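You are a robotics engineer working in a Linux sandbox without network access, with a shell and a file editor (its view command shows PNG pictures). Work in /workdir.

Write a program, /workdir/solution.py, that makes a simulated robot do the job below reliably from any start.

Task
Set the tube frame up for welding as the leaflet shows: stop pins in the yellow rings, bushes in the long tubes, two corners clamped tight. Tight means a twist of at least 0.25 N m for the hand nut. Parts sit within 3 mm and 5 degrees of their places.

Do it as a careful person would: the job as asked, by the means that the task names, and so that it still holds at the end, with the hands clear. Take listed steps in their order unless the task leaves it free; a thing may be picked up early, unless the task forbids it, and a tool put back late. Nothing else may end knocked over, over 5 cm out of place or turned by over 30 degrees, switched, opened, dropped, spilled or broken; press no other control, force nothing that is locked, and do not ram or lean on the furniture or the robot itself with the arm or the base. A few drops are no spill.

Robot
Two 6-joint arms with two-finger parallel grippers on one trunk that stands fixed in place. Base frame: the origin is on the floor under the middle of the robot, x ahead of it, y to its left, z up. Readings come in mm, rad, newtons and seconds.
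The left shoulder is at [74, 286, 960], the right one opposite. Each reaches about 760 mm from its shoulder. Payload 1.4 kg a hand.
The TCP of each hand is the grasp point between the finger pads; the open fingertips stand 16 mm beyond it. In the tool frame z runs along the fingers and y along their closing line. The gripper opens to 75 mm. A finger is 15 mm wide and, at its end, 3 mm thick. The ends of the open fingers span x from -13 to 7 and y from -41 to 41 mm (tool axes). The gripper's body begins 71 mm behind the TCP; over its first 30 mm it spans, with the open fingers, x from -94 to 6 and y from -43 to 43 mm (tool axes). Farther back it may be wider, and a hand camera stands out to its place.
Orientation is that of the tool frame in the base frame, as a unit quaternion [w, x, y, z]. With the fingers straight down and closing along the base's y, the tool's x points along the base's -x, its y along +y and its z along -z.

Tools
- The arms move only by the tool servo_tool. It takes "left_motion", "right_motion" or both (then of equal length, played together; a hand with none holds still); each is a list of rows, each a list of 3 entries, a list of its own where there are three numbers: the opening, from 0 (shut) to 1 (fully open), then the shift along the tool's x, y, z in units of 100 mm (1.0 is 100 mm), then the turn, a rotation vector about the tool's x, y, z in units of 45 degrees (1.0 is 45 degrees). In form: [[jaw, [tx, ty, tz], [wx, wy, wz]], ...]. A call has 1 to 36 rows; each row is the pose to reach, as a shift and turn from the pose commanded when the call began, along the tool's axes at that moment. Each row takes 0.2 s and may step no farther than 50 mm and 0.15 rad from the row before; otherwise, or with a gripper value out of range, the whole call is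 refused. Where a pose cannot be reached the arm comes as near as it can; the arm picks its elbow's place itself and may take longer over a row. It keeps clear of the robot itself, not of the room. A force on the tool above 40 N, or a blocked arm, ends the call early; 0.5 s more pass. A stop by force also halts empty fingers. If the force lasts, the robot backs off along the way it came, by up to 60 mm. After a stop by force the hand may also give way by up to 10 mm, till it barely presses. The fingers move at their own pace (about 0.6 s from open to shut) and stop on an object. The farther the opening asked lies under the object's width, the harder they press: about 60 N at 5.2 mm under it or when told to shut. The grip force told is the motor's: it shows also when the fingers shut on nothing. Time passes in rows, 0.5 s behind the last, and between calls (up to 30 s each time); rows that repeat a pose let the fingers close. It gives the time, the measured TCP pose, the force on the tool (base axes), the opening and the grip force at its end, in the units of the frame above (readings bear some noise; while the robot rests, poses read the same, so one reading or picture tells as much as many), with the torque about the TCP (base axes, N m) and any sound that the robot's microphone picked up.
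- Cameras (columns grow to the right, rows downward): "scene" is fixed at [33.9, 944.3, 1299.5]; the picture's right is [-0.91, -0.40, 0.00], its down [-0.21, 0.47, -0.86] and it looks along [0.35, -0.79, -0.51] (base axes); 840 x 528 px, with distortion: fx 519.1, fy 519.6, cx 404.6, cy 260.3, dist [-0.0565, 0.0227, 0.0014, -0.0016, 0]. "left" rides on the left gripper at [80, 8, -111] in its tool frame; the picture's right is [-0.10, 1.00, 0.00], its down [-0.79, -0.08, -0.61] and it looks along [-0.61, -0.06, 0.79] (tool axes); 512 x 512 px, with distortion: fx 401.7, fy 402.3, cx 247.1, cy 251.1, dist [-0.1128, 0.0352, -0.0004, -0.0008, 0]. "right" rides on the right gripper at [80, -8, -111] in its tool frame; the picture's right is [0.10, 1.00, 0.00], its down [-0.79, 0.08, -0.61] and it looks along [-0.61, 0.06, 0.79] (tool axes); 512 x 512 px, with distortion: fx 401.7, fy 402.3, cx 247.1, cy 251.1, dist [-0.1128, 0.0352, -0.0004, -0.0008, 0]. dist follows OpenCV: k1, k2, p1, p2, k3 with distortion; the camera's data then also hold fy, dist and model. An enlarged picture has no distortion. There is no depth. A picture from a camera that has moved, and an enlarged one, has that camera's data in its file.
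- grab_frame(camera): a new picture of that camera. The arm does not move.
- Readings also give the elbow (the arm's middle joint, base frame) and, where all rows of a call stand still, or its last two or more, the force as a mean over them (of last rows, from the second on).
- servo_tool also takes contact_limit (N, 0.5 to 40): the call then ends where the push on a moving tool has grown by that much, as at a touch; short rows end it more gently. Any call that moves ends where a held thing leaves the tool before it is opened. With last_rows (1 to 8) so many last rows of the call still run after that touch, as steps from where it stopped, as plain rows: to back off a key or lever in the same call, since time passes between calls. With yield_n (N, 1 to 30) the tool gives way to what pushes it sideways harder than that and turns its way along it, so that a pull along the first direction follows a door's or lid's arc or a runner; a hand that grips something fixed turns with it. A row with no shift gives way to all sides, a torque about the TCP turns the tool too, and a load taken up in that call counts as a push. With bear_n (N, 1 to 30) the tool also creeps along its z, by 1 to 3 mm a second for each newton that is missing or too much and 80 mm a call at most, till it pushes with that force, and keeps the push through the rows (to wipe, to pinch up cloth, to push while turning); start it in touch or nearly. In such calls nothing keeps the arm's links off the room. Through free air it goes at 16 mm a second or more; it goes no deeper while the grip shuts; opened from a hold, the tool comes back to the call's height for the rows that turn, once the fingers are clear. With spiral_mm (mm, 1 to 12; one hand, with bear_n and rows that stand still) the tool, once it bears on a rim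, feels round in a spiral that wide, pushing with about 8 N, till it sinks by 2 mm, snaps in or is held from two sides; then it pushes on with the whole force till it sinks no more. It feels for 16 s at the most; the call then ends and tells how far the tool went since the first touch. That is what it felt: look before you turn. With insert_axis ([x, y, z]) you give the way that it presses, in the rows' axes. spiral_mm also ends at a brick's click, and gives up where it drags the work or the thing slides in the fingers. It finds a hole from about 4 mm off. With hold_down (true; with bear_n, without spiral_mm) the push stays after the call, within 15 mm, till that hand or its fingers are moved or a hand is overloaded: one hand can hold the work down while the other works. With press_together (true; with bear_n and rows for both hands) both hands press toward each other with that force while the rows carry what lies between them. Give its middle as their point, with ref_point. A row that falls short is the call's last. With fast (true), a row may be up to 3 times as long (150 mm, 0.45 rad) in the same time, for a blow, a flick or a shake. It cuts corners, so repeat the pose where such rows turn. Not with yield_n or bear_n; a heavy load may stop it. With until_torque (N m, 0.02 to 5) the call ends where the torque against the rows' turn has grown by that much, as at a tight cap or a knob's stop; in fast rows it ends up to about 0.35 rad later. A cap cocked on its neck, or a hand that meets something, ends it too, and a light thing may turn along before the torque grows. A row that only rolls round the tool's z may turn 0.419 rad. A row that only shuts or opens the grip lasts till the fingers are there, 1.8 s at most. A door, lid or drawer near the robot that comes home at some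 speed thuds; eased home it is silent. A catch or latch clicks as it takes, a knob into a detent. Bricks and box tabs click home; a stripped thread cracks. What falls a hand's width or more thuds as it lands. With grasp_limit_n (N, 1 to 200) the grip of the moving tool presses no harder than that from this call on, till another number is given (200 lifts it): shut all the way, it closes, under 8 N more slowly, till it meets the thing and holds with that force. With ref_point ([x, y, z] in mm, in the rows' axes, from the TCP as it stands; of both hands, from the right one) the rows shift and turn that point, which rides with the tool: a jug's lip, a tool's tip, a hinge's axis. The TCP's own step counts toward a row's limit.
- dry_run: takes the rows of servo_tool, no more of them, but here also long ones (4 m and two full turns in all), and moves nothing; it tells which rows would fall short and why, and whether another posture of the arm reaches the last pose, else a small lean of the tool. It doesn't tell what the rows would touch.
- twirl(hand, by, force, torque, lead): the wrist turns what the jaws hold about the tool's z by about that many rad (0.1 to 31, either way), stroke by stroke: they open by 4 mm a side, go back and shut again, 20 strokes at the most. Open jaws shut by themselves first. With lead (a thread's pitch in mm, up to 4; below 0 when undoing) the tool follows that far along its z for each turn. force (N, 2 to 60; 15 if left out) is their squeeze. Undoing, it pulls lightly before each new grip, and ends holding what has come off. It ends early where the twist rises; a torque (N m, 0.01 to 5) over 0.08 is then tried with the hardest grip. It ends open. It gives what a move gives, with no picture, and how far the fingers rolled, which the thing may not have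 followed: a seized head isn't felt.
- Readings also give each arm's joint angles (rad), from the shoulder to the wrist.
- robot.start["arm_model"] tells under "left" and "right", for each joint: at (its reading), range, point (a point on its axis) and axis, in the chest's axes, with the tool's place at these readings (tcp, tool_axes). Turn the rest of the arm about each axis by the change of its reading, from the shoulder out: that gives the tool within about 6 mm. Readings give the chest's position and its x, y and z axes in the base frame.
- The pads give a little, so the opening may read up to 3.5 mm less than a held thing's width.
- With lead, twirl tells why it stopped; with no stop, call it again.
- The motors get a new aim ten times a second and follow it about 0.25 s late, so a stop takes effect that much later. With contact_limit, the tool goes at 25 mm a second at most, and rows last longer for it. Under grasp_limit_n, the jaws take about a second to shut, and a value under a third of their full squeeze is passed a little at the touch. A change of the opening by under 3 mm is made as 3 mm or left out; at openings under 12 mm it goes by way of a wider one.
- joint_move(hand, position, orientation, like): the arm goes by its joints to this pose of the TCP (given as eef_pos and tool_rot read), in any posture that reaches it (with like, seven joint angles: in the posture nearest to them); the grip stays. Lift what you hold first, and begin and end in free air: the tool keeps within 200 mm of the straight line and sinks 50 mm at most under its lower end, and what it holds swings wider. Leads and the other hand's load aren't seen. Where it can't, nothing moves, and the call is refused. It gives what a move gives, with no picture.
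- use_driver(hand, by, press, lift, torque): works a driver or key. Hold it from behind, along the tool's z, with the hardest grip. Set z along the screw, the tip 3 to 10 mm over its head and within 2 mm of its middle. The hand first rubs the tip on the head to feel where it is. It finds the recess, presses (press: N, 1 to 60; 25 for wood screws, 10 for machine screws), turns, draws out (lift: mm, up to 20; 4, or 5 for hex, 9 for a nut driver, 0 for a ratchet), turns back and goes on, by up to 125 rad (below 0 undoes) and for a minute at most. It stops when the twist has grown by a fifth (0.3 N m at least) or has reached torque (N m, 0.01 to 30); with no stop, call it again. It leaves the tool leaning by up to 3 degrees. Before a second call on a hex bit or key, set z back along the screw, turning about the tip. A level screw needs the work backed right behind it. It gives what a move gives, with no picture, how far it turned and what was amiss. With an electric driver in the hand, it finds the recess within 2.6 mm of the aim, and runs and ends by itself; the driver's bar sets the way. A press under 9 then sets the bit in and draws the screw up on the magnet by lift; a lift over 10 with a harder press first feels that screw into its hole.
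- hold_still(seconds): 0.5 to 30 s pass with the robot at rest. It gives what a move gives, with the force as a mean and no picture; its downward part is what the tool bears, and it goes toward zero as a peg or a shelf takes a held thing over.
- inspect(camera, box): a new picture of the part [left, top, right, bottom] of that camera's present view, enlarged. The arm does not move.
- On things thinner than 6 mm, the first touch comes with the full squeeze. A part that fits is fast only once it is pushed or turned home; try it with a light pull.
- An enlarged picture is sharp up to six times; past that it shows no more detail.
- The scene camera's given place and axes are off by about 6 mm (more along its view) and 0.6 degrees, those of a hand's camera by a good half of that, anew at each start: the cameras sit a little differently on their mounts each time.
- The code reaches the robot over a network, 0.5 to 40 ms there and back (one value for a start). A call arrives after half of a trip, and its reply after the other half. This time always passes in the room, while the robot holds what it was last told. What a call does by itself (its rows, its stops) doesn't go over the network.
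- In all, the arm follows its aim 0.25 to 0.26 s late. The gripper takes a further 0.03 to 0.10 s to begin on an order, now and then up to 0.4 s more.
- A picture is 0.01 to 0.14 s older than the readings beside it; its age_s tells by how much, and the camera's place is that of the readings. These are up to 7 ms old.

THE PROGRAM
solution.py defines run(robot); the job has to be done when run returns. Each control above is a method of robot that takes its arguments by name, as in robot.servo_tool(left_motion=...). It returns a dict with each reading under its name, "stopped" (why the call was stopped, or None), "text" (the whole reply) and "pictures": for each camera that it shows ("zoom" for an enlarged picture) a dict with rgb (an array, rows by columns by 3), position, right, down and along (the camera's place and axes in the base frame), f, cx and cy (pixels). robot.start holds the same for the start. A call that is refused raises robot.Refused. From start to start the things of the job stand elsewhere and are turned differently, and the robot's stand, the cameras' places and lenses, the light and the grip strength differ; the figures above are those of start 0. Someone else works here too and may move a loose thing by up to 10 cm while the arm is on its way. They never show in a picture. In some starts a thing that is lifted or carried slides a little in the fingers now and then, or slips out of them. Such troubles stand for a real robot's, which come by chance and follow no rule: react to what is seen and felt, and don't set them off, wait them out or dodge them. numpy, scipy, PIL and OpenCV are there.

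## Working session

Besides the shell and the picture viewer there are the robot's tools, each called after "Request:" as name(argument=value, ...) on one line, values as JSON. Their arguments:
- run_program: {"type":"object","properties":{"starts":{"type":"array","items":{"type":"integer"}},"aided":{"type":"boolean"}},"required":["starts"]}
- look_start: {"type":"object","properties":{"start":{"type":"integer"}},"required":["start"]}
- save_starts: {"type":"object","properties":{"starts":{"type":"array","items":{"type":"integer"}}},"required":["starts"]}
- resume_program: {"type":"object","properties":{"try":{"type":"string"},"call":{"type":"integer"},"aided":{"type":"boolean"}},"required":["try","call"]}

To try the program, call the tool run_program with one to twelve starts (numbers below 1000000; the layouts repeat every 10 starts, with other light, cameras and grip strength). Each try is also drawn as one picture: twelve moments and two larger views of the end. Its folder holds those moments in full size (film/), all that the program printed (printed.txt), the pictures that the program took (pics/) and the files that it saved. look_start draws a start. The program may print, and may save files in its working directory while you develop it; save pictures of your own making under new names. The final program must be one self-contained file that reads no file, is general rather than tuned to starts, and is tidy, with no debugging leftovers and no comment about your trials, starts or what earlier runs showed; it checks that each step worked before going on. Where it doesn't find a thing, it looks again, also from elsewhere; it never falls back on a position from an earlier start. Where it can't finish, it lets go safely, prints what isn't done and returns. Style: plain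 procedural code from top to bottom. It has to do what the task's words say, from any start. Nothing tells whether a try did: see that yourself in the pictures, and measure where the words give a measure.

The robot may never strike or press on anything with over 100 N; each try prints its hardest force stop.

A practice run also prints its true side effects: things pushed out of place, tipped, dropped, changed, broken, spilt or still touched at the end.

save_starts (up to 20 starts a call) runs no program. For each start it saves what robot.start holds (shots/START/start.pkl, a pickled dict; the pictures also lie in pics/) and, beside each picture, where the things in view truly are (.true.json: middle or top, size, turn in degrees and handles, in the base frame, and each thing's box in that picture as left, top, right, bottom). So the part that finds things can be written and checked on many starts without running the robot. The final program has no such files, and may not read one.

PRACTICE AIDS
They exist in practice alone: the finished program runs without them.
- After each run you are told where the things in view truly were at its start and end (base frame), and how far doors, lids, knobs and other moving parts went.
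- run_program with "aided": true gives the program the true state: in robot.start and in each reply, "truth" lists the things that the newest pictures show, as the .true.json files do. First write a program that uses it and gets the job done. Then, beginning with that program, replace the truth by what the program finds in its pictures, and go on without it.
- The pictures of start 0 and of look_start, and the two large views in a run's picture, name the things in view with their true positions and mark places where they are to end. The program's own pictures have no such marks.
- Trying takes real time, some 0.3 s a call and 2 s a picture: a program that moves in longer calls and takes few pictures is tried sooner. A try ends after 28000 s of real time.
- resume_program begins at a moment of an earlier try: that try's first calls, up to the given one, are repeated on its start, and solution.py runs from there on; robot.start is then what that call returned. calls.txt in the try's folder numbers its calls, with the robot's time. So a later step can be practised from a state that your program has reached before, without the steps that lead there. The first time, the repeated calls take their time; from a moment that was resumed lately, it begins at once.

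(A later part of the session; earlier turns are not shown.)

```bash
cd /workdir; sed -n 331,620p src/p9_job.py; cat r.py
```

```text
    view, heights = look(hand), height_map(STATE['things'], [nut])
    guesses = [shift(rise * Z) @ nut['T'] @ spin(Z, yaw * DEG) for rise in (0, -4, 4) for yaw in range(0, 60, 15)]
    fits = [refine([view], 'nut', T, shift(T[:3, 3]), [0.3, 0.3, 3, 1e-4, 1e-4, 0.15], heights) for T in guesses]
    score, fit = max(((match(view, 'nut', T, heights)[0], T) for T in fits), key=lambda found: found[0])
    say('NUT', hand, score, fit[:3, 3], nut['T'][2, 3], (yaw_of(fit) - yaw_of(nut['T'])) / DEG % 60)  # DBG
    if score < 0.5:
        nut['placed'] = False
        raise RuntimeError('a nut is not on its stud')
    nut['T'] = shift([*nut['T'][:2, 3], fit[2, 3]]) @ spin(Z, yaw_of(fit))
    return as_arm_sees(view)


def twist_borne(hand, middle):
    """Twist on by a few degrees and give the twist that the nut then bears, in N m."""
    arm, tool, twist = STATE[hand], tool_now(hand), 0
    for degrees in (4, 7, 10):
        if twist < 0.6:
            steer(hand, circling(hand, middle, tool, -degrees * DEG)[-1:])
            twist = arm['torque'][2]
            say('  twist', degrees, step_of(tool_now(hand) @ inverse(tool))[5] / DEG, (arm['command'] - arm['read']) / DEG, arm['torque'])  # DBG
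    relax(hand)
    arm['lost'] = False
    return twist


def screw_down(nut):
    """Look at the nut, then turn it stroke by stroke for two turns or until it is tight."""
    hand, grasp, first, last = plan_strokes(nut)
    arm, opening, tight = STATE[hand], GRIPS['nut'][0] + 22, False
    STATE['task'] = dict(hand=hand, thing=nut)
    travel(hand, hover(hand, shift(nut['T'][:3, 3]) @ spin(Z, (first + last) / 2) @ grasp, BODY, 45), opening)
    seen = sight_nut(hand, nut)
    yaw = first - (first - yaw_of(nut['T'])) % (60 * DEG)
    tool = seen @ shift(nut['T'][:3, 3]) @ spin(Z, yaw) @ grasp
    glide(hand, [shift(32 * Z) @ tool, tool], 0.5)
    for strokes_left in range(int(4 * np.pi / (first - last)), -1, -1):
        middle = carry(seen, [nut['T'][:3, 3]])[0]
        trim(hand, tool, PAD, (2, 2), 20)
        set_jaw(hand, 0)
        if abs(arm['width'] - GRIPS['nut'][0]) > 6:
            raise RuntimeError('the fingers did not close on a nut')
        before = yaw_of(tool_now(hand) @ inverse(grasp))
        steer(hand, circling(hand, middle, tool, last - yaw), until_torque=0.6)
        say('  stroke', arm['width'], (yaw - last) / DEG, arm['lost'], arm['torque'], (tool_now(hand) @ inverse(grasp))[:3, 3] - middle)  # DBG
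        tight = arm['lost'] and twist_borne(hand, middle) > 0.5
        turned = (before - yaw_of(tool_now(hand) @ inverse(grasp)) + 1) % (2 * np.pi) - 1
        nut['T'] = shift([0, 0, -PITCH * turned / 2 / np.pi]) @ nut['T'] @ spin(Z, -turned)
        set_jaw(hand, opening)
        if tight or not strokes_left:
            break
        back = first + 3 * DEG - (first + 3 * DEG - yaw_of(nut['T'])) % (60 * DEG)
        tool = seen @ shift(nut['T'][:3, 3]) @ spin(Z, back) @ grasp
        steer(hand, circling(hand, middle, tool, yaw - turned - back)[::-1])
        yaw = back
    rise(hand, 45)
    if tight:
        sight_nut(hand, nut)
        if nut['T'][2, 3] > NUT_HOME + 2:
            raise RuntimeError('a nut jams above its washer')
        nut['tight'] = True


# ---------------------------------------------------------------- the job

ORDER = ('pin', 'long tube', 'short tube', 'bush', 'bar', 'washer', 'nut')
NUT_HOME = 63.0
# How far the tubes and bars may sit off their places before the parts of a kind go on.
ALLOWED = {'short tube': 1.1, 'bar': 1.4, 'washer': 1.9}


def goals_of(kind):
    if kind == 'pin':
        return [shift(hole + 1.5 * Z) for hole in GRID[RINGED]]
    if kind == 'long tube':
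        return [spin(Z, angle) @ shift([0, 75.3, 12.5]) for angle in (np.pi / 2, -np.pi / 2)]
    if kind == 'short tube':
        return [spin(Z, angle) @ shift([0, 125.3, 12.5]) for angle in (0, np.pi)]
    if kind == 'bush':
        return [shift(tube['T'][:3, 3] * [1, 1, 0] + 21 * Z) for tube in placed('long tube')]
    return [shift(stud + {'bar': 32, 'washer': 43.5, 'nut': 72}[kind] * Z) @ spin(Z, np.pi / 4) for stud in STUDS]


def open_goals(kind):
    return [goal for goal in goals_of(kind) if all(length((thing['T'] - goal)[:2, 3]) > 20 for thing in placed(kind))]


def nearest_goal(thing):
    return min(goals_of(thing['kind']), key=lambda goal: length((thing['T'] - goal)[:3, 3]), default=shift(999 * Z))


def turn_to(kind, T, goal):
    """The least turn about the vertical that makes a long part lie as at the goal."""
    period = SHAPES[kind]['period'] * DEG
    return (yaw_of(goal) - yaw_of(T) + period / 2) % period - period / 2 if span_of(kind) else 0


def misplacement(thing):
    """How far the part is from its nearest goal, and by how many degrees it is turned against that. A nut may be
    screwed down."""
    kind, T, goal = thing['kind'], thing['T'], nearest_goal(thing)
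    away = (T - goal)[:3, 3] * [1, 1, kind != 'nut' or T[2, 3] < NUT_HOME - 5]
    return length(away), (abs(turn_to(kind, T, goal)) + np.arccos(min(T[2, 2], 1))) / DEG


def measure_frame():
    """Measure the tubes and bars on the plate from above. Gives them, each with the score of its fit."""
    tubes = placed('long tube') + placed('short tube')
    things = tubes + placed('bar')
    spots = np.vstack([carry(thing['T'], np.outer([-2, 0, 2], span_of(thing['kind']) * X) + 12 * Z)
                       for thing in things])
    views = look_over(spots, max(len(tubes), 3), 260)
    for thing in things:
        kind, heights = thing['kind'], height_map(STATE['things'], [thing])
        thing['score'], T = locate(views, kind, [(0, thing['T'])], 6, heights)
        if thing['score'] > 0.4:
            thing['T'] = refine(views, kind, T, shift(T[:3, 3]), doubt_of(kind, T, 1.5, 0.1), heights)
        if len(tubes) < 4 and ends_fit(views, thing) < 0.5:
            thing['score'] = 0
    if len(tubes) == 4:
        fit_mitres(views, tubes)
    for thing in things: say('INSPECT', thing['kind'], thing['score'], thing['T'][:3, 3], yaw_of(thing['T']) / DEG, *misplacement(thing))  # DBG
    return things


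def badness(thing, allowed):
    """Above 1, the part sits too far off its place. A tube's turn counts by what it makes at the ends."""
    away, turned = misplacement(thing)
    return max(away, turned * (2 * span_of(thing['kind']) * DEG if 'tube' in thing['kind'] else 0.7)) / allowed


def true_up(kind):
    """Before the parts of this kind go on, slide the tubes and bars that sit badly into their places. One that is
    far off has to be set again. The demands ease with each round."""
    allowed = min(ALLOWED[kind] + 0.15 * STATE['rounds'][kind], 2.6)
    things = sorted(measure_frame(), key=lambda thing: -badness(thing, allowed))
    STATE['rounds'][kind] += 1
    STATE['trued'][kind] = STATE['rounds'][kind] > 9 or badness(things[0], allowed) < 1
    for thing in things:
        if thing['score'] < 0.45 and is_free(thing):
            STATE['trued'][kind], thing['placed'] = False, False
            review(thing, 150)
            mark_found(thing['kind'])
            return
    for thing in things[:2 * (not STATE['trued'][kind])]:
        if badness(thing, allowed) >= 1:
            STATE['task'] = move = plan_nudge(thing)
            if move:
                say('NUDGE', thing['kind'], move['hand'], move['grasp']['tool'][:3, 3], move['gaps'])  # DBG
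                nudge(move)
            elif badness(thing, 2.6) > 1 and is_free(thing):
                thing['placed'] = False


def is_free(thing):
    """Whether nothing of a later step rests on the part or hems it in."""
    return not placed({'long tube': 'bush', 'short tube': 'bar', 'bar': 'washer'}[thing['kind']])


def set_one(kind):
    """Make one move towards the open goals of this kind: set a part, shift it to a handier place, or seek one.
    Parts that lie on the plate go first, as they may be in the way."""
    loose = [thing for thing in STATE['things'] if thing['kind'] == kind and not thing['placed']]
    loose = [thing for thing in loose if (abs(thing['T'][:2, 3]) < [128, 178]).all()] or loose
    checkpoint(kind)  # DBG
    for thorough in (False, True):
        moves = [move for thing in loose for move in [plan_move(thing, open_goals(kind), thorough)] if move]
        move = min(moves, key=lambda move: move['cost'], default=dict(cost=np.inf, take=np.inf))
        if move['cost'] < 3.5:
            break
    drags = [plan_drag(thing) for thing in loose] if move['take'] > 4.5 else []
    drags = [plan for plan in drags if plan and plan['cost'] < move['take']]
    if drags:
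        STATE['task'] = plan = min(drags, key=lambda plan: plan['cost'])
        STATE['setbacks'] += 0.7
        say('DRAG', kind, plan['thing']['T'][:3, 3], plan['thing']['T'][:3, 2], plan['hand'], plan['cost'], plan['ease'], plan['depth'], plan['way'], plan['angles'])  # DBG
        drag(plan)
    elif moves:
        STATE['task'] = move
        say('MOVE', kind, move['thing']['T'][:3, 3], move['place'][:2, 3], describe(move))  # DBG
        take(move)
        put(move)
        if move['final']:
            STATE.update(setbacks=0, drags=[])
    else:
        STATE['setbacks'] += 4
        say('SEARCH', kind, [thing['T'][:3, 3] for thing in loose])  # DBG
        for thing in loose:
            forget(thing)
        search([kind], look_over(table_spots(36), 12))
        mark_found(kind)


def mark_found(kind):
    """A part that is found at its goal counts as placed."""
    for thing in STATE['things']:
        if thing['kind'] == kind and not thing['placed'] and max(misplacement(thing)) < 5:
            thing['placed'] = True


def recover():
    """Get the hand clear after a mishap. A part that it still holds goes back to where it came from; any other is
    sought round the place where it was last."""
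    task = STATE['task']
    if not task:
        for hand in SIDE:
            if STATE[hand]['lost']:
                jump(hand, joints_for(hand, shift(30 * Z) @ tool_now(hand)))
        return
    hand, thing = task['hand'], task['thing']
    arm = STATE[hand]
    if arm['held'] and arm['width'] > 10 and not task.get('returning'):
        task['returning'], STATE['trued'][thing['kind']] = True, False
        rise(hand, 40)
        put(dict(task, place=thing['T'], left=task['taken'], final=False, gaps=task['gaps'][::-1]))
        return
    if arm['held']:
        thing['T'] = shift(tool_now(hand)[:3, 3])
        let_go(hand, arm['width'] + 10)
    else:
        set_jaw(hand, max(arm['jaw'], arm['width'] + 10))
        rise(hand, 45)
    if not thing['placed']:
        review(thing, 150 if STATE['setbacks'] < 3 else 240)
        mark_found(thing['kind'])


def next_step():
    """Do the next thing that the leaflet's order asks for. False once nothing is left."""
    if 'table' not in STATE:
        take_stock()
        return True
    for kind in ORDER:
        if kind in ALLOWED and not STATE['trued'][kind]:
            checkpoint(kind)  # DBG
            true_up(kind)
            return True
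        if len(placed(kind)) < PARTS[kind]:
            set_one(kind)
            return True
    for nut in placed('nut'):
        if not nut.get('tight'):
            checkpoint('nut')  # DBG
            screw_down(nut)
            return True
    measure_frame()
    return False


def report():
    for kind in ORDER:
        if len(placed(kind)) < PARTS[kind]:
            print(f'Not done: {PARTS[kind] - len(placed(kind))} of {PARTS[kind]} of the kind {kind} are not set.')
        for thing in placed(kind):
            if span_of(kind) and (misplacement(thing)[0] > 3 or misplacement(thing)[1] > 5):
                print(f'Not done: a {kind} sits {misplacement(thing)[0]:.1f} mm off its place.')
            if kind == 'nut' and not thing.get('tight'):
                print('Not done: a nut is not tight.')


def work():
    troubled = False
    for step in itertools.count():
        try:
            if troubled:
                recover()
            STATE['task'], troubled = None, False
            if STATE['setbacks'] > 18 or step > 150 or not next_step():
                for hand in SIDE:
                    park(hand)
                return
        except Exception as mishap:
            if not isinstance(mishap, (RuntimeError, STATE['robot'].Refused)): say('MISHAP BUG', traceback.format_exc())  # DBG
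            say('MISHAP', mishap)  # DBG
            STATE['setbacks'], troubled = STATE['setbacks'] + 1, True
            if STATE['setbacks'] > 25:
                print(f'Giving up: {mishap}.')
                return


def run(robot):
    STATE.clear()
    STATE.update(robot=robot, things=[], eyes=[np.zeros(3)], empty=[], drags=[], task=None, setbacks=0,
                 rounds=dict.fromkeys(ALLOWED, 0), trued=dict.fromkeys(ALLOWED, False), dice=np.random.default_rng(0))
    for hand in SIDE:
        STATE[hand] = dict(name=hand, jaw=75, held=None, parked=True, lost=False, leads=np.outer([1, -1], FRICTION_LAG))
    note(robot.start)
    work()
    report()


DROP = dict(armed=False, per={}, at=0, rng=None)
LOG['truth'] = {}
_put, _play, _note, _flush = put, play, note, flush
def note(reply):
    if reply.get('truth') and reply.get('pictures'): LOG['truth'][LOG['calls']] = reply['truth']
    _note(reply)
def snap(hand):
    arm = STATE[hand]
    reply = STATE['robot'].grab_frame(camera=hand)
    LOG['truth'][LOG['calls']] = reply.get('truth')
    view = make_view(hand, reply['pictures'][hand], arm['read'], drive(hand), arm['width'])
    log_view(view)
    return view
def flush():
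    _flush(); pickle.dump(LOG['truth'], open('truth.pkl', 'wb'))
def put(move):
    kind = move['thing']['kind']
    if span_of(kind) and move['final'] and DROP['per'].get(kind, 0) < 4:
        DROP['per'][kind] = DROP['per'].get(kind, 0) + 1; DROP['armed'] = True
    try: _put(move)
    finally: DROP['armed'] = False
def play(hand, commands, **limits):
    arm = STATE[hand]
    if not (DROP['armed'] and arm['held'] and len(commands) > 5 and DROP['rng'].random() < 0.85): return _play(hand, commands, **limits)
    DROP['armed'] = False
    k = int(DROP['rng'].uniform(0.3, 0.9) * len(commands)); commands = within_range(commands)[:k + 3]
    commands = np.vstack([commands] + [commands[-1:]] * 5)[:36]
    steps = step_of(inverse(chain(arm['command'])[-1]) @ chain(commands)[-1])
    rows = [[(0.6 if k <= i < k + 5 else 0), (step[:3] / 100).tolist(), (step[3:] / (45 * DEG)).tolist()] for i, step in enumerate(steps)]
    reply = STATE['robot'].servo_tool(**{hand + '_motion': rows}); note(reply)
    arm['command'] = commands[-1]
    if reply['stopped']: arm.update(command=arm['read'], lost=True)
    set_jaw(hand, 0)
    DROP['at'] = LOG['calls']
    say('DROPPED', arm['held']['kind'], tool_now(hand)[:3, 3], arm['width'])
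    raise RuntimeError('dropped on purpose')
def truths(kind):
    out = []
    for c, T in sorted(LOG['truth'].items()):
        T = T['things'] if isinstance(T, dict) else T or []
        for t in T if c > DROP['at'] else []:
            if t['name'].endswith(kind):
                p = carry(STATE['floor'], [t['centre']])[0]
                out = [o for o in out if length(o[0] - p) > 12] + [(p, t)]
    return out
def audit(kind):
    checkpoint('audit')
    for p, t in truths(kind):
        own = [o for o in STATE['things'] if o['kind'] == kind]
        o = min(own, key=lambda o: length(o['T'][:3, 3] - p), default=None)
        tilt = o and np.degrees(np.arccos(np.clip(o['T'][2, 2], -1, 1)))
        good = o is not None and length(o['T'][:3, 3] - p) < 12 and abs(min(tilt, 180 - tilt) - min(t['tilt'], 180 - t['tilt'])) < 5
        if good and (o['placed'] or o is not STATE['things'][-1]): continue
        say('AUDIT', kind, 'ok' if good else 'BAD', p, t['yaw'], t['tilt'], t['foot_top_z'], o and (o.get('score'), o['T'][:3, 3], tilt))
        if good: continue
        if not missing(kind): forget([o for o in own][-1])
        views = look_over(p + square(40, 40), 3, 240)
        score, T = locate_propped(views, kind, p, t['yaw'] * DEG, height_map(STATE['things']))
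        say('FALLBACK', score, T[:3, 3], T[:3, 0], T[:3, 2])
        STATE['things'].append(part(kind, T, score=score))
def _run(robot):
    STATE.clear()
    STATE.update(robot=robot, things=[], eyes=[np.zeros(3)], empty=[], drags=[], task=None, setbacks=0,
                 rounds=dict.fromkeys(ALLOWED, 0), trued=dict.fromkeys(ALLOWED, False), dice=np.random.default_rng(0))
    for hand in SIDE:
        STATE[hand] = dict(name=hand, jaw=75, held=None, parked=True, lost=False, leads=np.outer([1, -1], FRICTION_LAG))
    note(robot.start)
    DROP['rng'] = np.random.default_rng(int(abs(robot.start['left_eef_pos'][0] * 1000)))
    take_stock()
    for kind in ('pin', 'long tube', 'short tube', 'bar'):
        troubles = 0
        while len(placed(kind)) < PARTS[kind] and troubles < 7:
            try:
                STATE['task'] = None
                set_one(kind)
                troubles += not STATE['task']
            except RuntimeError as mishap:
                say('MISHAP', mishap)
                if 'purpose' in str(mishap): STATE['setbacks'] = 0
                else: troubles += 1; STATE['setbacks'] += 1
                try:
                    recover()
                    if 'purpose' in str(mishap): audit(kind)
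                except RuntimeError as mishap:
                    say('MISHAP2', mishap)
                    try: recover()
                    except RuntimeError: pass
CAP[:] = [4200, 1500]
```

```bash
cd /workdir; cat v.sh; ls runs | tail -5; ls runs/025* | head -20; ./v.sh 25 32 270 640 'dip|pushed|sight|grip|closed|checkpoint' 220 | head -150
```

```text
#!/bin/bash
# v.sh run start lo hi [exclude-regex]
awk -v lo=$3 -v hi=$4 '/^\[/{c=substr($1,2)+0; if(c>=lo&&c<=hi){$2="";$3="";print}}' /workdir/runs/$(printf %03d $1)_start$2/log.txt | grep -v -E "checkpoint|${5:-zzzz}" | sed 's/np.float64//; s/\([0-9]\.[0-9][0-9]\)[0-9]*/\1/g; s/[a-z]* joints allow a turn[^|]*//' | tr -s ' ' | cut -c1-${6:-140}
025_start35
025_start36
025_start37
025_start38
025_start39
runs/025_start30:
calls.txt
film
film.png
log.pkl
log.txt
pics
printed.txt
solution.py
state_0091.pkl
state_0124.pkl
state_0134.pkl
state_0152.pkl
state_0174.pkl
state_0196.pkl
state_0262.pkl
state_0280.pkl
state_0308.pkl
state_0331.pkl
state_0358.pkl
[274 trim [ 4.43 -1.6 0. -0. ] [-0.02 -0.66 0.1 -0.35 0.82 0.05]
[275 trim [ 1.87 -0.57 0. -0. ] [ 0.01 -0.69 -0.1 -0.34 1. 0.17]
[276 trim [ 0.53 0.64 0.98 -0. ] [ 0.06 -0.7 -0.39 -0.01 1.01 0.14]
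[277 trim [ 0.3 0. 1.27 -0. ] [ 0.02 -0.69 -0.71 0.34 0.36 0.16]
[278 trim [ 0.24 -0.4 1.27 -0. ] [ 0. -0.69 -0.95 0.59 0.36 0.15]
[279 trim [ 1.27 0.32 0. -0. ] [ 0.05 -0.63 0.23 -0.58 0.73 0.17]
[280 trim [ 1.43 0.3 0. -0. ] [ 0.05 -0.58 0.2 -0.8 0.74 0.17]
[287 PUT pin 0.58 [-0. 0. -0.] [-1.91 -3.09 0.34]
[287 DRAG pin [ 250.84 -454.14 -22. ] [-0.19 -0.98 -0. ] right 11.79 8.54 8 [-77.94 -45. 0. ] [340. 65. 75.]
[290 settled [ 0. 0.3 -0.88 0. 0. 0. ] [ 0.02 -0.02 -0.02 0.09 0.08 0.01]
[291 seen pin 0.81 [ 0. -0.65 -0. ] [ 1.97 -2.24 -1.95]
[292 trim [-1.69 -1.26 -0.78 0. ] [ 0.02 1.22 -1.19 0.75 -0.38 -0.43]
[293 trim [-0.72 -0.56 0. 0. ] [ 0.06 1.27 -1.22 0.64 0.29 -0.43]
[294 touch [-0.15 0.43 2.36 0.05 -1.08 -0.28] [ 0.06 1.45 -1.36 0.06 0.21 -0.03]
[296 drawn [-3.78 0.69 -6.33] [-0.37 1.78 -1.15 2.36 0.2 -0.59]
[299 settled [ 0. -0.6 0.77 -0.34 0. 0. ] [ 0.04 0.01 0.01 -0. 0.08 0.01]
[306 REVIEWED 3 {'pin': 0} [('pin', (0.91), array([ 201., -489., -22.]), array([-0.11, -0.99, -0. ]))]
[306 DRAGGED [ 201.08 -488.55 -22. -6.17 -0.11 -0.99 -0. ] [ 172.9 -499.14 -22. -11.03 -0.19 -0.98 -0. ]
[306 DRAG pin [ 201.08 -488.55 -22. ] [-0.11 -0.99 -0. ] right 6.84 5.95 8 [-24.62 4.34 0. ] [350. 50. -90.]
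[308 seen pin 0.95 [-0. 1.07 -0. ] [ 1.59 0.71 -2.38]
[309 trim [-0.51 0.8 0. -0. ] [-0.15 0.93 -0.78 0.15 -0.44 -0.45]
[310 touch [-0.65 -1.01 1.71 0.26 -0.18 0.03] [-0.16 0.94 -0.26 -0.22 -0.45 -0.34]
[311 drawn [-1.24 3.41 -1.68] [ 0.17 -0.48 0.52 1.11 -0.06 0.36]
[320 REVIEWED 3 {'pin': 0} [('pin', (0.87), array([ 186., -487., -22.]), array([-0.13, -0.99, 0. ]))]
[320 DRAGGED [ 185.65 -486.5 -22. -7.7 -0.13 -0.99 0. ] [ 176.46 -484.2 -22. -6.17 -0.11 -0.99 -0. ]
[320 MOVE pin [ 185.65 -486.5 -22. ] [-175. -125.] right 12.4 [41/0>42/0 gaps [8, 8]] ROUGH 40
[322 settled [-0.05 0.36 -0.66 0. -0.04 -0. ] [ 0. -0.01 -0. 0. 0. 0.08]
[323 seen pin 0.95 [ 0. 1.55 -0. ] [ 5.23 -0.12 -1.75]
[325 settled [ 0. 0.24 -0.09 0.68 0. -0.15] [ 0. 0.08 -0.14 0.04 -0. 0. ]
[325 trim [-2.9 1.23 0. 0. ] [-0.19 1.04 -1.04 0.96 -0.34 -0.48]
[326 trim [0.11 0.81 0. 0. ] [-0.15 1.01 -1.04 0.65 -0.33 -0.37]
[327 trim [ 0.48 -0.31 0. 0. ] [-0.2 0.99 -0.64 0.1 -0.7 -0.38]
[330 settled [ 0. 0. 1.74 -0.02 0. 0. ] [ 0.02 0.03 0.04 0.44 0.02 -0.01]
[331 settled [ 0. 0. 1.7 -0.46 0. 0. ] [ 0. 0. -0. -0.01 0. 0. ]
[333 settled [0. 0. 0.31 0.16 0.73 0. ] [ 0.05 -0.01 -0. 0. 0.02 0.01]
[335 trim [ 3.02 1.42 0. -0. ] [ 0.05 0.44 -0.07 -0.18 0.95 0.34]
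[336 trim [ 2.34 1.67 0. -0. ] [ 0.08 0.25 -0.08 -0.84 1.12 0.22]
[337 trim [-0.67 -2.09 0. 0. ] [ 0.01 0.06 -0.05 -0.07 0.91 0.08]
[338 trim [-0.65 -0.08 0. 0. ] [ 0.08 0.07 -0.35 0.43 1.02 0.12]
[342 PUT pin 0.66 [ 0. -6.87 0. ] [-0.01 -0.55 -0.46]
[342 MISHAP a pin is not where it was left
[350 REVIEWED 3 {'pin': 0} [('pin', (0.81), array([-173., -127., -22.]), array([-0.51, -0.86, -0. ]))]
[350 MOVE pin [-172.95 -126.51 -22. ] [-175. -125.] left 5.5 [0/0>0/0 gaps [8, 8]]
[353 settled [0. 0. 0. 0. 0.02 0.5 ] [ 0.02 0. -0. -0. 0.01 -0.05]
[355 settled [ 0. 0.64 -0.19 0. 0. 0. ] [-0.02 -0. 0.01 0. 0.01 -0.01]
[356 seen pin 0.99 [-0. -0.14 0. ] [-0.76 -1.01 -1.43]
[357 trim [-3.38 1.83 0. 0. ] [ 0.05 1.13 -0.3 0.28 0.55 -0.42]
[358 trim [ 0.05 -1.25 0. -0. ] [ 0.06 0.69 -0.01 -0.19 0.71 -0.22]
[359 trim [-0.63 -0.42 0. -0. ] [-0. 0.69 0.28 -0.21 0.3 0. ]
[364 trim [ 1.09 -2.73 0. -0. ] [ 0.07 0.38 0.08 -0.03 0.53 -0.22]
[365 trim [ 2.49 -0.69 0. -0. ] [ 0.15 0.31 -0.35 0.06 0.44 -0.11]
[366 trim [ 0.06 -1.27 0. -0. ] [ 0.06 0.23 -0.22 -0.21 0.13 -0.15]
[367 trim [-0.74 -1.33 0. -0. ] [-0.02 0.22 -0.23 -0.27 0.36 -0.14]
[368 trim [-0.16 0.28 0. -0. ] [ 0.07 0.22 -0.24 -0.16 0.85 -0.1 ]
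[372 settled [ 0. -0.86 0.15 -0.31 0. 0. ] [ 0. -0.01 -0.02 -0.01 -0.03 0.04]
[373 PUT pin 0.91 [0. 0.29 0. ] [-0.03 -2.2 -0.57]
[373 MOVE pin [-175.03 -127.2 -22. ] [100. 100.] left 3.4 [-40/0>50/0 gaps [5, 8]]
[376 seen pin 0.37 [-0. 1.49 0. ] [ 1.44 -2.08 0.13]
[376 MISHAP a pin is not where it should be
[379 settled [ 0. -0.08 -0.16 0.83 0. 0. ] [-0. -0.01 -0.01 0. -0. 0. ]
[390 settled [ 0. 0. 0.35 -0.58 0. 0. ] [ 0.01 0.02 0. 0.02 -0.06 -0.07]
[413 settled [ 0.01 -0.25 0.53 -0.48 0. 0. ] [ 0.05 -0.02 0.09 -0.03 0.02 0.02]
[418 settled [0.36 0. 0. 0. 0.23 0.55] [0.06 0.02 0.02 0.02 0.01 0.04]
[419 REVIEWED 15 {'pin': 0} [('pin', (0.8), array([-175., -126., -22.]), array([-0.86, -0.51, 0. ]))]
[419 MOVE pin [-175.09 -126.06 -22. ] [100. 100.] left 3.0 [-36/0>53/0 gaps [8, 8]]
[424 seen pin 0.37 [-0. -4.87 -0. ] [-0.14 -9.57 -0.47]
[424 MISHAP a pin is not where it should be
[427 settled [-0.07 -0.77 0. 0.01 -0.04 0. ] [-0. 0.01 0. -0.01 0. -0. ]
[453 settled [-0.34 0. 0. 0.62 -0.28 -0.41] [-0.09 0.02 0.1 0.01 -0.21 -0. ]
[454 settled [-0.24 0. 0. 0.61 -0.07 -0.41] [-0. -0. 0.01 0. -0. -0. ]
[470 settled [ 0. 0.05 -0.57 0. -0.16 0.11] [-0.01 0.01 0. 0. -0.01 -0.08]
[473 REVIEWED 17 {'pin': 0} [('pin', (0.76), array([-175., -126., -22.]), array([-0.86, -0.51, -0. ]))]
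[473 MOVE pin [-174.93 -125.95 -22. ] [100. 100.] left 2.9 [-37/0>53/0 gaps [8, 8]]
[475 seen pin 0.35 [-0. 0.97 0. ] [ 1.14 -6.61 -0.62]
[475 MISHAP a pin is not where it should be
[478 settled [ 0. -0.96 0.39 -0.53 0. 0. ] [-0. -0. 0.02 -0.08 -0. 0.01]
[493 settled [ 0. 0.43 -0.59 0.06 0. 0.11] [-0.01 -0.01 -0. 0. -0. -0. ]
[524 REVIEWED 17 {'pin': 0} [('pin', (0.64), array([-175., -127., -22.]), array([-0.87, -0.5 , -0. ]))]
[524 MOVE pin [-175.36 -126.88 -22. ] [100. 100.] left 4.7 [-37/0>53/0 gaps [8, 8]]
[526 seen pin 0.27 [ 0. 2.32 -0. ] [ 1.39 -5.53 0.21]
[526 MISHAP a pin is not where it should be
[529 settled [ 0. -0.6 0. -0.15 0. 0. ] [0. 0. 0. 0. 0. 0.]
[544 settled [ 0. 0.48 -0.5 0.18 0. 0. ] [-0.03 -0.01 -0. 0. -0.01 -0.01]
[563 REVIEWED 13 {'pin': 0} [('pin', (0.79), array([ -56., -332., -14.]), array([ 0., 0., -1.]))]
[563 MOVE pin [ -55.72 -332.44 -13.5 ] [-75. 25.] right 11.9 [-29/0>60/0 gaps [8, 8]]
[565 seen pin 1.04 [ 0. -0. -0.] [ 2.17 -0.06 -3.33]
[567 settled [ 0. 0.52 0. -0.1 -0.02 0. ] [ 0.01 0. -0.01 -0. -0. -0. ]
[567 trim [ 0.3 1.45 0. -0. ] [-0.13 1.03 -0.62 -0.02 -0.31 0.23]
[568 trim [-0.25 0.95 -1.79 0. ] [-0.12 0.82 -0.34 -0.57 -0.76 0.02]
[569 trim [-0.49 0.42 -1.58 0. ] [-0.16 0.73 0.06 -1.01 -1.1 -0. ]
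[570 trim [-0.87 0.04 -1.61 0. ] [-0.18 0.74 0.29 -1.29 -1.29 -0.04]
[571 trim [-1.27 0.34 -1.35 -0. ] [-0.12 0.76 0.53 -1.52 -1.35 0.24]
[572 trim [-1.07 -0.28 -1.3 -0. ] [-0.25 0.78 0.5 -1.26 -1.84 0.12]
[573 trim [-0.95 0.07 -1.3 -0. ] [-0.22 0.78 0.8 -1.6 -1.84 0.12]
[574 trim [-0.87 -0.03 -1.17 -0. ] [-0.34 0.79 0.73 -1.44 -2.35 0.14]
[577 settled [ 0. -0.48 0.13 0. -0.74 0. ] [0. 0. 0. 0. 0. 0.]
[579 settled [ 0.05 0.39 0.1 -1.03 0. 0.09] [-0.04 0.06 -0.02 -0.01 -0.02 -0.03]
[582 settled [ 0.04 0.11 0.02 -0.55 0. 0.09] [ 0.04 0.07 -0.03 -0.01 0.06 -0.01]
[582 trim [2.15 3.69 0. 0. ] [ 0.22 0.45 -0.13 -0.94 0.69 0.4 ]
[583 trim [ 0.61 0.69 -0.59 -0. ] [ 0.2 0.43 -0.16 -0.43 0.09 0.38]
[584 trim [-0.52 0.12 0. 0. ] [ 0.26 0.32 0.01 -0.66 0.1 0.32]
[588 PUT pin 0.4 [-0. 0.93 -0. ] [-5.08 1.62 -6.78]
[588 MISHAP a pin is not where it was left
[617 settled [-0.18 0. 0.74 -0.43 0. -0.12] [-0. -0.02 -0.01 -0.03 -0.01 0. ]
[627 REVIEWED 15 {'pin': 1} [('pin', (0.81), array([-50., 150., 2.]), array([0., 0., 1.]))]
[627 MOVE long tube [-25.7 226.82 -21.5 ] [-75.3 0. ] left 1.4 [0/0>0/0 gaps [8, 8]]
[631 seen long tube 1.02 [-0. 0. 0.09] [ 1.89 -0.86 -0.44]
[632 trim [ 0.6 -2.02 0. 0. ] [-0.1 0.69 -0.18 -0.16 -0.45 0.22]
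[633 trim [-0.51 0.07 -0.42 0.51] [ 0.08 0.82 0.24 -0.23 -0.32 0.12]
[636 settled [ 0. -0.54 -0.13 0. 0. 0. ] [-0.02 0.01 -0.01 -0.01 0.01 -0.01]
[638 DROPPED long tube [-53.13 99.65 108.65] 0.0
[638 MISHAP dropped on purpose
```

```bash
cd /workdir; cat src/p6_plan.py
```

```text
# ---------------------------------------------------------------- choosing grasps

# Width between the fingers, height of the fingertips in the part's frame, and places along the part.
GRIPS = {'pin': (24, 2.0, [0]), 'bush': (24, 6.5, [0]), 'washer': (26, -3.0, [0]), 'nut': (38.5, -7.0, [0]),
         'bar': (22, -4.5, [0, 15, -15, 32, -32]), 'short tube': (25, -8.5, [0, 15, -15, 30, -30]),
         'long tube': (25, -8.5, [0, 15, -15, 30, -30, 50, -50, 70, -70])}
# From roomy to tight: how far each finger opens, the margin kept round it, and the cost.
ROOMS = [(8, 7, 0.0), (5, 4, 0.5), (3, 2, 2.0)]
HOLES = {'washer': 10.4, 'bar': 11.2, 'long tube': 16}
PAD, TIP = 10 * Z, 14 * Z
BODY = np.vstack([box(np.linspace(-95, 8, 7), np.linspace(-43, 43, 6), (-70, -93)),
                  box((30, 55), (-12, 12), (-118,)), box((79, 103), (-20, 0, 20), (-113, -137))]
                 + [circle(32, z, 8) - 44 * X for z in (-120, -150, -180)])


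def finger_section(z):
    return [np.interp(-z, -FINGER[:, 0], FINGER[:, column]) for column in (1, 2)]


def finger_points(width, gap):
    """Points on the fingers round a part of this width, out to where they stand when each is open by the gap."""
    rows = []
    for z in (16, 12, 8, 1, -6, -14, -23, -32, -43, -55, -68):
        back, thick = finger_section(z)
        sides = np.linspace(1, gap + thick, int((gap + thick) / 12) + 2) + width / 2
        rows.append(box(np.linspace(back, 7, int((7 - back) / 12) + 2), np.r_[sides, -sides], (z,)))
    return np.vstack(rows)


def span_of(kind):
    """For long parts, the distance from the middle at which a wrong turn is reckoned."""
    return 0.45 * radius_of(kind) if radius_of(kind) > 40 else 0


def is_toppled(T):
    return abs(T[..., 2, 2]) < 0.9


def is_lying(kind, T):
    """Whether the part is a round one that lies on its side."""
    return not span_of(kind) and is_toppled(T)


def part_points(kind):
    """Points all over the part's surface."""
    corners = np.vstack(SHAPES[kind]['solids'])
    if len(corners) > 8:
        return corners[::4]
    return np.linspace(corners[corners[:, 0] > 0], corners[corners[:, 0] > 0] * [-1, 1, 1], 25).reshape(-1, 3)


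def widen(heights, margin):
    return cv2.dilate(heights, cv2.getStructuringElement(cv2.MORPH_ELLIPSE, (2 * margin + 1,) * 2))


def overlap(heights, tools, points, margins):
    """How far each tool pose has to rise for the points to keep their margins above the heights."""
    points = carry(tools, points)
    return (height_at(heights, points) + margins - points[..., 2]).max(-1)


def surroundings(without=()):
    heights = height_map(STATE['things'], without)
    return {margin: widen(heights, margin) for margin in (0, 2, 4, 7, 12)}


def room_for(tools, width, maps):
    """For each tool pose the first of ROOMS that the hand has there, or their number for none."""
    rooms = np.full(len(tools), len(ROOMS))
    for index, (gap, margin, _) in list(enumerate(ROOMS))[::-1]:
        tried = np.flatnonzero(rooms == index + 1)
        fingers = finger_points(width, gap)
        clear = overlap(maps[margin], tools[tried], fingers, 1 + (16 - fingers[:, 2]) * margin / 100) < 0
        clear &= overlap(maps[12 if margin > 2 else 7], tools[tried], BODY, 2 + margin) < 0
        rooms[tried[clear]] = index
    return rooms


def rough_grasps(kind):
    """Grasps of a round part that lies on its side, aslant or end to end. They turn it in the fingers by an unknown
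    amount, so they serve only to fetch it to a handier place."""
    lying, head = spin(X, SHAPES[kind]['rests'][1][0] * DEG), {'pin': 8, 'bush': 12, 'nut': 4}[kind]
    leans = [-35, -28, -20, -10, 5, 20, 30, 36, 42, 48, 54]
    for degrees, lean in itertools.product([0, 22, 45, 68, 112, 135, 158], leans):
        for yaw in np.array([degrees, degrees + 180]) * DEG:
            tool = downward(carry(lying, [head * np.sin(yaw) ** 2 * Z])[0] * [1, 1, 0], yaw, lean * DEG) @ shift(-PAD)
            width = 2 * abs(carry(inverse(tool) @ lying, part_points(kind))[:, 1]).max()
            yield inverse(lying) @ tool, 1 + np.sin(2 * yaw) ** 2, 4 * round(width / 4), True


def plain_grasps(kind, lowest):
    """Grasps from above, leaning along the part's x, whose fingertips reach down to this height in its frame."""
    width, _, places = GRIPS[kind]
    leans = np.r_[-180:-145:10, -145:-30:5, -30:35:10, 35:57:3, 60:125:10, 125:150:5, 150:180:10]
    leans = leans if kind in ('pin', 'bush', 'nut') else leans[abs(leans) < 60]
    pad = np.array([-2 if kind == 'nut' else 0, 0, 10])
    tips = np.array([(7, 0, 16), (-5, 0, 16), (-13, 0, 9), (-20, 0, 1)]) - pad
    for yaw, place, lean in itertools.product([0, np.pi][:1 + ('tube' in kind)], places, leans * DEG):
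        slope = np.clip(lean, -0.8, 0.8)
        depth = (tips @ [np.sin(slope), 0, np.cos(slope)]).max()
        yield (downward([place, 0, lowest + depth], yaw, lean) @ shift(-pad),
               (place / 30) ** 2 + 0.3 * ('shank' in SHAPES[kind] and lean < 0.1), width, False)


def edge_grasps(kind):
    """Shallow grasps of a long part that lies on its side. They serve only to roll it back."""
    for roll, (tool, cost, _, _) in itertools.product((-90, 90), plain_grasps(kind, 1)):
        if cost < 0.3 and tool[2, 2] < -0.75:
            yield spin(X, roll * DEG) @ tool, cost, 2 * SHAPES[kind]['rests'][0][1], True


@functools.lru_cache(None)
def grasps_of(kind, toppled=False):
    """Tool poses in the part's frame, with what each costs, its width and whether it is a rough one."""
    grasps = list(plain_grasps(kind, GRIPS[kind][1]))
    if toppled and kind != 'washer':
        grasps += edge_grasps(kind) if span_of(kind) else rough_grasps(kind)
    return np.array(grasps, [('tool', float, (4, 4)), ('cost', float), ('width', float), ('rough', bool)])


def stances(kind, T, rolls=(0, 6, -6, 12, -12, 18, -18, 24, -24)):
    """Poses in which the part may be taken from T or left there, and what each costs. A long one may be rolled
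    about a lower edge by these degrees."""
    period = SHAPES[kind]['period']
    if period < 180:
        return T @ spin(Z, np.arange(0, 360, 10) * DEG), np.zeros(36)
    starts, rolled = (T @ spin(Z, np.arange(0, 360, period) * DEG))[:, None], spin(X, np.array(rolls) * DEG)
    edges = box((0,), (-1, 1), (-1, 1)) * [0, GRIPS[kind][0] / 2, SHAPES[kind]['rests'][0][1]]
    edges = edges[carry(starts @ rolled, edges)[..., 2].argmin(-1)]
    poses = starts @ shift(edges) @ rolled @ shift(-edges)
    return poses.reshape(-1, 4, 4), np.tile(np.minimum(np.abs(rolls), 24) / 7, len(poses))


def strokes_from(free):
    """For poses at steps of 10 degrees round a circle: how many degrees the hand can turn on clockwise from each."""
    return 10 * np.cumprod([np.roll(free, steps, 0) for steps in range(20)], 0)[1:].sum(0)


def chances(kind, poses, costs, grasps, maps):
    """For each hand and grasp: the least cost of holding the part in one of the poses, that pose and the room."""
    tools = poses[:, None] @ grasps['tool']
    costs = costs[:, None] + (np.arccos(np.clip(-tools[..., 2, 2], -1, 1)) / (40 * DEG)) ** 2
    if is_lying(kind, poses[0]):
        costs = costs + (tools[..., 2, 1] / 0.25) ** 2
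    tried = costs < 7
    tried[:, grasps['rough']] &= is_toppled(poses)[:, None]
    if not span_of(kind):
        tried[1:, grasps['rough']] = False
    totals, rooms = np.full((2,) + costs.shape, np.inf), np.full(costs.shape, len(ROOMS))
    for total, hand in zip(totals, SIDE):
        total[tried] = costs[tried] + np.maximum(strain(hand, tools[tried]), strain(hand, shift(45 * Z) @ tools[tried]))
    for width in set(grasps['width']):
        tried = np.isfinite(totals).any(0) & (grasps['width'] == width)
        if tried.any():
            rooms[tried] = room_for(tools[tried], width, maps)
    totals += np.array([cost for _, _, cost in ROOMS] + [np.inf])[rooms]
    if kind == 'nut' and poses[0, 2, 3] > STUD_TOP:
        strokes = np.array([strokes_from(np.isfinite(total)) for total in totals])
        totals += np.where(strokes < 90, np.inf, (170 - strokes).clip(0) / 30)
    best = totals.argmin(1)
    return totals.min(1), poses[best], rooms[best, np.arange(len(grasps))]


def on_table(place, margin):
    """Whether the place lies within the margin of the rectangle in which things of the job have been seen."""
    return (STATE['table'][0] - margin < place).all() and (place < STATE['table'][1] + margin).all()


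def resting_places(thing, maps):
    """Free places where the part can be put down on its way: plain holes, the plate's top and the table."""
    kind, shape, places = thing['kind'], SHAPES[thing['kind']], []
    rests, flat = shape['rests'][:1 if span_of(kind) or thing['T'][2, 2] > 0.9 else 2], -widen(-maps[0], 4)
    if 'shank' in shape:
        places = [shift(hole + (rests[0][1] - shape['shank']) * Z) for hole in GRID[~RINGED]
                  if height_at(maps[12], hole + circle(12, 0, 8)).max() < 1]
        rests = rests[1:]
    for (roll, middle), x, y in itertools.product(rests, range(-175, 176, 50), range(-475, 476, 50)):
        support = height_at(maps[0], np.array([x, y]))
        if support in (TABLE, 0) and on_table([x, y], 0):
            for yaw in range(0, 360 if roll else shape['period'] if span_of(kind) else 1, 30):
                T = shift([x, y, support + middle]) @ spin(Z, yaw * DEG) @ spin(X, roll * DEG)
                points = carry(T, part_points(kind))
                if height_at(maps[12], points).max() <= support <= height_at(flat, points).min():
                    places.append(T)
    return places


def ways_to_take(kind, T, grasps, maps):
    """Like chances, for a part that lies at T. A standing nut's lobes have to face the pads in pairs."""
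    poses, costs = stances(kind, T)
    if kind == 'nut':
        costs = costs + np.array([0, 1.5, np.inf, 0.5 if is_lying(kind, T) else np.inf, np.inf, 1.5] * 6)
    totals, poses, rooms = chances(kind, poses, 1.5 * costs, grasps, maps)
    return totals + grasps['cost'], poses, rooms


def plan_move(thing, goals, thorough):
    """The first move on the cheapest way of the part to one of the goals, or None. After setbacks the costs are
    shaken, so that another grasp gets its turn."""
    kind, maps = thing['kind'], surroundings([thing])
    grasps = grasps_of(kind, thorough and is_toppled(thing['T']))
    grasps = grasps[~grasps['rough'] | np.isfinite(ways_to_take(kind, thing['T'], grasps, maps)[0]).any(0)]
    take, taken, take_rooms = ways_to_take(kind, thing['T'], grasps, maps)
    take = take + STATE['dice'].uniform(0, np.clip(STATE['setbacks'] - 1, 0, 7), take.shape)
    places = list(goals)
    options = [chances(kind, *stances(kind, T), grasps, maps) for T in places]
    leave = np.array([option[0] for option in options])
    if thorough and np.isfinite(take).any() and (take + leave).min() > 3.5:
        places += resting_places(thing, maps)
        rolls = (0, 35, -35) if grasps['rough'].any() else (0,)
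        options += [chances(kind, *stances(kind, T, rolls), grasps, maps) for T in places[len(goals):]]
        at = np.array([option[0] for option in options])
        leave = np.concatenate([leave, np.inf + at[len(goals):]])
        for _ in range(3):
            onward = 2.5 + (at + grasps['cost'] + leave.min(0)).min((1, 2))
            leave[len(goals):] = (at + onward[:, None, None])[len(goals):]
    detours = np.array([length(T[:3, 3] - thing['T'][:3, 3]) / 2000 for T in places])
    totals = take + leave + detours[:, None, None]
    place, side, grasp = np.unravel_index(totals.argmin(), totals.shape)
    if not np.isfinite(totals.min()):
        return None
    _, left, leave_rooms = options[place]
    return dict(thing=thing, cost=totals.min(), take=take[side, grasp], hand=list(SIDE)[side], grasp=grasps[grasp],
                final=place < len(goals), place=places[place], taken=taken[side, grasp], left=left[side, grasp],
                gaps=[ROOMS[rooms[side, grasp]][0] for rooms in (take_rooms, leave_rooms)])


def plan_nudge(thing):
    """The grasp by which a long part on the plate is best slid into its place, or None."""
    kind, grasps = thing['kind'], grasps_of(thing['kind'])
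    poses, costs = stances(kind, thing['T'])
    take, taken, rooms = chances(kind, poses, 4 * costs, grasps, surroundings([thing]))
    take = take + 0.1 * grasps['cost'] + 0.3 * np.array([[STATE[hand]['parked']] for hand in SIDE])
    side, grasp = np.unravel_index(take.argmin(), take.shape)
    if np.isfinite(take.min()):
        return dict(thing=thing, hand=list(SIDE)[side], grasp=grasps[grasp], taken=taken[side, grasp],
                    gaps=[ROOMS[rooms[side, grasp]][0]])


def slanted(angles):
    """Tool turns for rows of bearing, lean and roll."""
    return spin(Z, angles[..., 0]) @ spin(Y, np.pi - angles[..., 1]) @ spin(Z, angles[..., 2])


def finger_edges(angles, way, sections):
    """For each turn of the tool, how far points on its shut fingers lie along the way, to the left of it and up."""
    edges = [box(np.linspace(back, 7, 4), (-thick, thick), (z,))
             for z, back, thick in zip(sections, *finger_section(np.array(sections)))]
    return np.moveaxis(carry(slanted(angles), np.vstack(edges)) @ np.c_[way, np.cross(Z, way), Z], -1, 0)


def hooked(angles, way, depth):
    """Places of the slanted tool at which its shut fingers reach the depth below the origin and stand just behind it,
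    seen along the way; and the risk that they slip past, which is less where they bear broadly."""
    ahead, across, up = finger_edges(angles, way, range(16, -36, -3))
    ahead = np.where(up < up.min(1, keepdims=True) + depth, ahead, -99)
    weights = np.exp(ahead / 2) / np.exp(ahead / 2).sum(1, keepdims=True)
    middle = (weights * across).sum(1)
    breadth = (weights * abs(across - middle[:, None])).sum(1)
    return -np.c_[ahead.max(1) + 5, middle, up.min(1) + depth] @ [way, np.cross(Z, way), Z], np.exp(-breadth / 3)


def nested(angles, way, depth):
    """Like hooked, for fingers in a hole round the origin that is 3.6 times as wide as they reach into it. The risk
    is that of a shallow hold and of riding up its rim."""
    *flat, up = finger_edges(angles, way, np.arange(16, 6, -0.7))
    below = up.min(1, keepdims=True) + depth - up
    flat = np.where(below > 0, flat, np.nan)
    middle = (np.nanmax(flat, 2) + np.nanmin(flat, 2)) / 2
    fits = np.nanmax(np.hypot(*(flat - middle[..., None])), 1) < 1.8 * depth - 0.7
    ramp = (np.nanmax(flat[0], 1) - np.where(below > 0.7 * depth, flat[0], -99).max(1)) / depth
    risk = np.where(fits, 2 * ramp + 25 / depth ** 2, np.inf)
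    return -np.c_[middle.T, up.min(1) + depth] @ [way, np.cross(Z, way), Z], risk


def touch_costs(hand, tools, maps):
    costs = strain(hand, tools)
    tried = np.isfinite(costs)
    blocked = np.maximum(overlap(maps[2], tools[tried], finger_points(0, 0), -1.5),
                         overlap(maps[7], tools[tried], BODY, 8))
    costs[tried] += np.where(blocked > 0, np.inf, 0)
    return costs


def drawn(T, touch, way):
    """The poses of a part that is pushed along the way at a point of its edge: off its middle, it swings round like
    a cart. None if that point is straight behind a long part."""
    shares, arm = np.linspace(8 / length(way), 1, 12), (touch - T[:3, 3]) * [1, 1, 0]
    angle = np.arctan2(np.cross(way, arm)[2], way @ arm) * (length(arm) > 25)
    turned = 2 * np.arctan(np.tan(angle / 2) * np.exp(-shares * length(way) / (1.7 * length(arm) + 1))) - angle
    if abs(angle) < 2.2 and abs(turned[-1]) < 50 * DEG:
        return shift(np.outer(shares, way)) @ about(touch, turned) @ T


def ease_of(kind, poses, maps):
    """What it costs to grasp the part after a push through these poses; None if it cannot be pushed there."""
    if np.ptp(height_at(maps[0], carry(poses, part_points(kind)))) < 2 and on_table(poses[-1, :2, 3], 20):
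        return ways_to_take(kind, poses[-1], grasps_of(kind, is_toppled(poses[-1])), maps)[0].min()


def outlook(thing, maps):
    """A map of what it costs to push the part on, round all that is in the way, to where it can be grasped."""
    T, costs = thing['T'], np.full(CELLS, 99, np.float32)
    for pose in shift(square(280, 40)) @ T:
        ease = ease_of(thing['kind'], pose[None], maps)
        if ease is not None and ease < 10:
            cv2.circle(costs, (pose[:2, 3] - CORNER).astype(int).tolist(), 5, float(ease), -1)
    cells = np.dstack(np.meshgrid(np.arange(CELLS[1]), np.arange(CELLS[0]))) + CORNER
    far = np.min([length(cells - arm_base(hand, STATE[hand]['errors'])[:2, 3]) for hand in SIDE], 0)
    free = (maps[12] == height_at(maps[0], T[:3, 3])) & (maps[0] == maps[12])
    for _ in range(100):
        costs = np.where(free, np.minimum(costs, 0.4 - widen(-costs, 5)), 99).astype(np.float32)
    return costs + (far - 660).clip(0) / 10


def pushes(thing, maps):
    """The free ways in which the part can be pushed over what it rests on. Gives for each direction and point of its
    edge, or its hole, the depths for the fingers, and the distances with what the push and a grasp after it cost."""
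    kind, T, later = thing['kind'], thing['T'], outlook(thing, maps)
    surface, axis = carry(T, part_points(kind)), T[:3, 2] * is_lying(kind, T) + T[:3, 0] * bool(span_of(kind))
    deepest = min(np.ptp(surface[:, 2]), 24 if is_lying(kind, T) else 14)
    holds = [(hooked, along, {deepest, min(deepest, 8)}) for along in {0, 1.7 * span_of(kind), -1.7 * span_of(kind)}]
    holds += [(nested, 0, [HOLES[kind] / 3.6])] if kind in HOLES and abs(T[2, 2]) > 0.9 else []
    for (hold, along, depths), degrees in itertools.product(holds, range(0, 360, 10)):
        way, ends, costs = spin(Z, degrees * DEG)[:3, 0], {}, []
        middle = T[:3, 3] + (along + 8 * is_lying(kind, T)) * axis
        behind = ((middle - surface) @ way)[abs((surface - middle) @ np.cross(Z, way)) < 13].max() * (hold is hooked)
        touch = np.r_[(middle - behind * way)[:2], surface[:, 2].max()]
        for distance in (25, 45, 65, 90, 120):
            poses = drawn(T, touch, distance * way)
            ease = None if poses is None else ease_of(kind, poses, maps)
            if ease is None:
                break
            costs.append(min(ease, 5 + height_at(later, poses[-1, :3, 3])))
            been = sum(length(start - poses[-1, :3, 3]) < 18 for start, _, _ in STATE['drags'])
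            ends[distance] = 0.7 * costs[-1] + 0.3 * (costs[-2] if distance > 25 else costs[-1] + 3) + distance / 90 \
                + 0.5 * (along != 0) + 2 * been + 5 * abs(axis @ way * np.cross(axis, way)[2]) * (hold is hooked)
        for depth in depths if ends else []:
            failed = sum(length(start - T[:3, 3]) < 12 and (way @ former > 0.8) + 0.5 * (depth == deep)
                         for start, former, deep in STATE['drags'])
            yield hold, way, touch, depth, {distance: cost + 2 * failed + (deepest - depth) / 8 * (hold is hooked)
                                            for distance, cost in ends.items()}


def plan_drag(thing):
    """How to hook the shut fingers behind a part that cannot be grasped, or into its hole, and draw it to a better
    place; or None. The hand may come more upright on the way."""
    T, maps, whole, best = thing['T'], surroundings([thing]), surroundings(), dict(cost=np.inf)
    every = box(range(0, 360, 10), range(0, 76, 5), range(-120, 121, 15)) * DEG
    shares = np.linspace(0, 1, 4)[:, None, None]
    options = sorted(pushes(thing, maps), key=lambda option: min(option[-1].values()))
    for hand in SIDE:
        angles = every[np.isfinite(strain(hand, shift(T[:3, 3] + 30 * Z) @ slanted(every)))]
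        for hold, way, touch, depth, ends in options if len(angles) else []:
            if min(ends.values()) > best['cost']:
                break
            places, risk = hold(angles, way, depth)
            tools = shift(touch + places) @ slanted(angles)
            costs = angles[:, 1] ** 2 + risk + touch_costs(hand, tools, whole if hold is hooked else maps) \
                + strain(hand, shift(35 * Z) @ tools)
            some = np.repeat(np.argsort(costs)[:min(40, np.isfinite(costs).sum())], 2)
            rising = np.resize([0, 0.3 * DEG * (hold is hooked)], len(some))
            for distance in ends if len(some) else []:
                tips = carry(tools[some], [TIP])[:, 0] + shares * (distance + 7) * way
                strokes = shift(tips) @ slanted(angles[some] - shares * np.outer(rising * distance, Y)) @ shift(-TIP)
                totals = ends[distance] + costs[some] + 0.5 * (rising > 0) \
                    + touch_costs(hand, shift(2 * Z) @ strokes[1:], maps).mean(0)
                if totals.min() < best['cost']:
                    best = dict(thing=thing, cost=totals.min(), hand=hand, stroke=strokes[:, totals.argmin()],
                                touch=touch, way=distance * way, depth=depth,
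                                borne=hold is nested or touch[2] - depth < height_at(maps[0], touch) + 2)
                    best.update(ease=ends[distance], angles=angles[some[totals.argmin()]] / DEG)  # DBG
    return best if best['cost'] < np.inf else None
```

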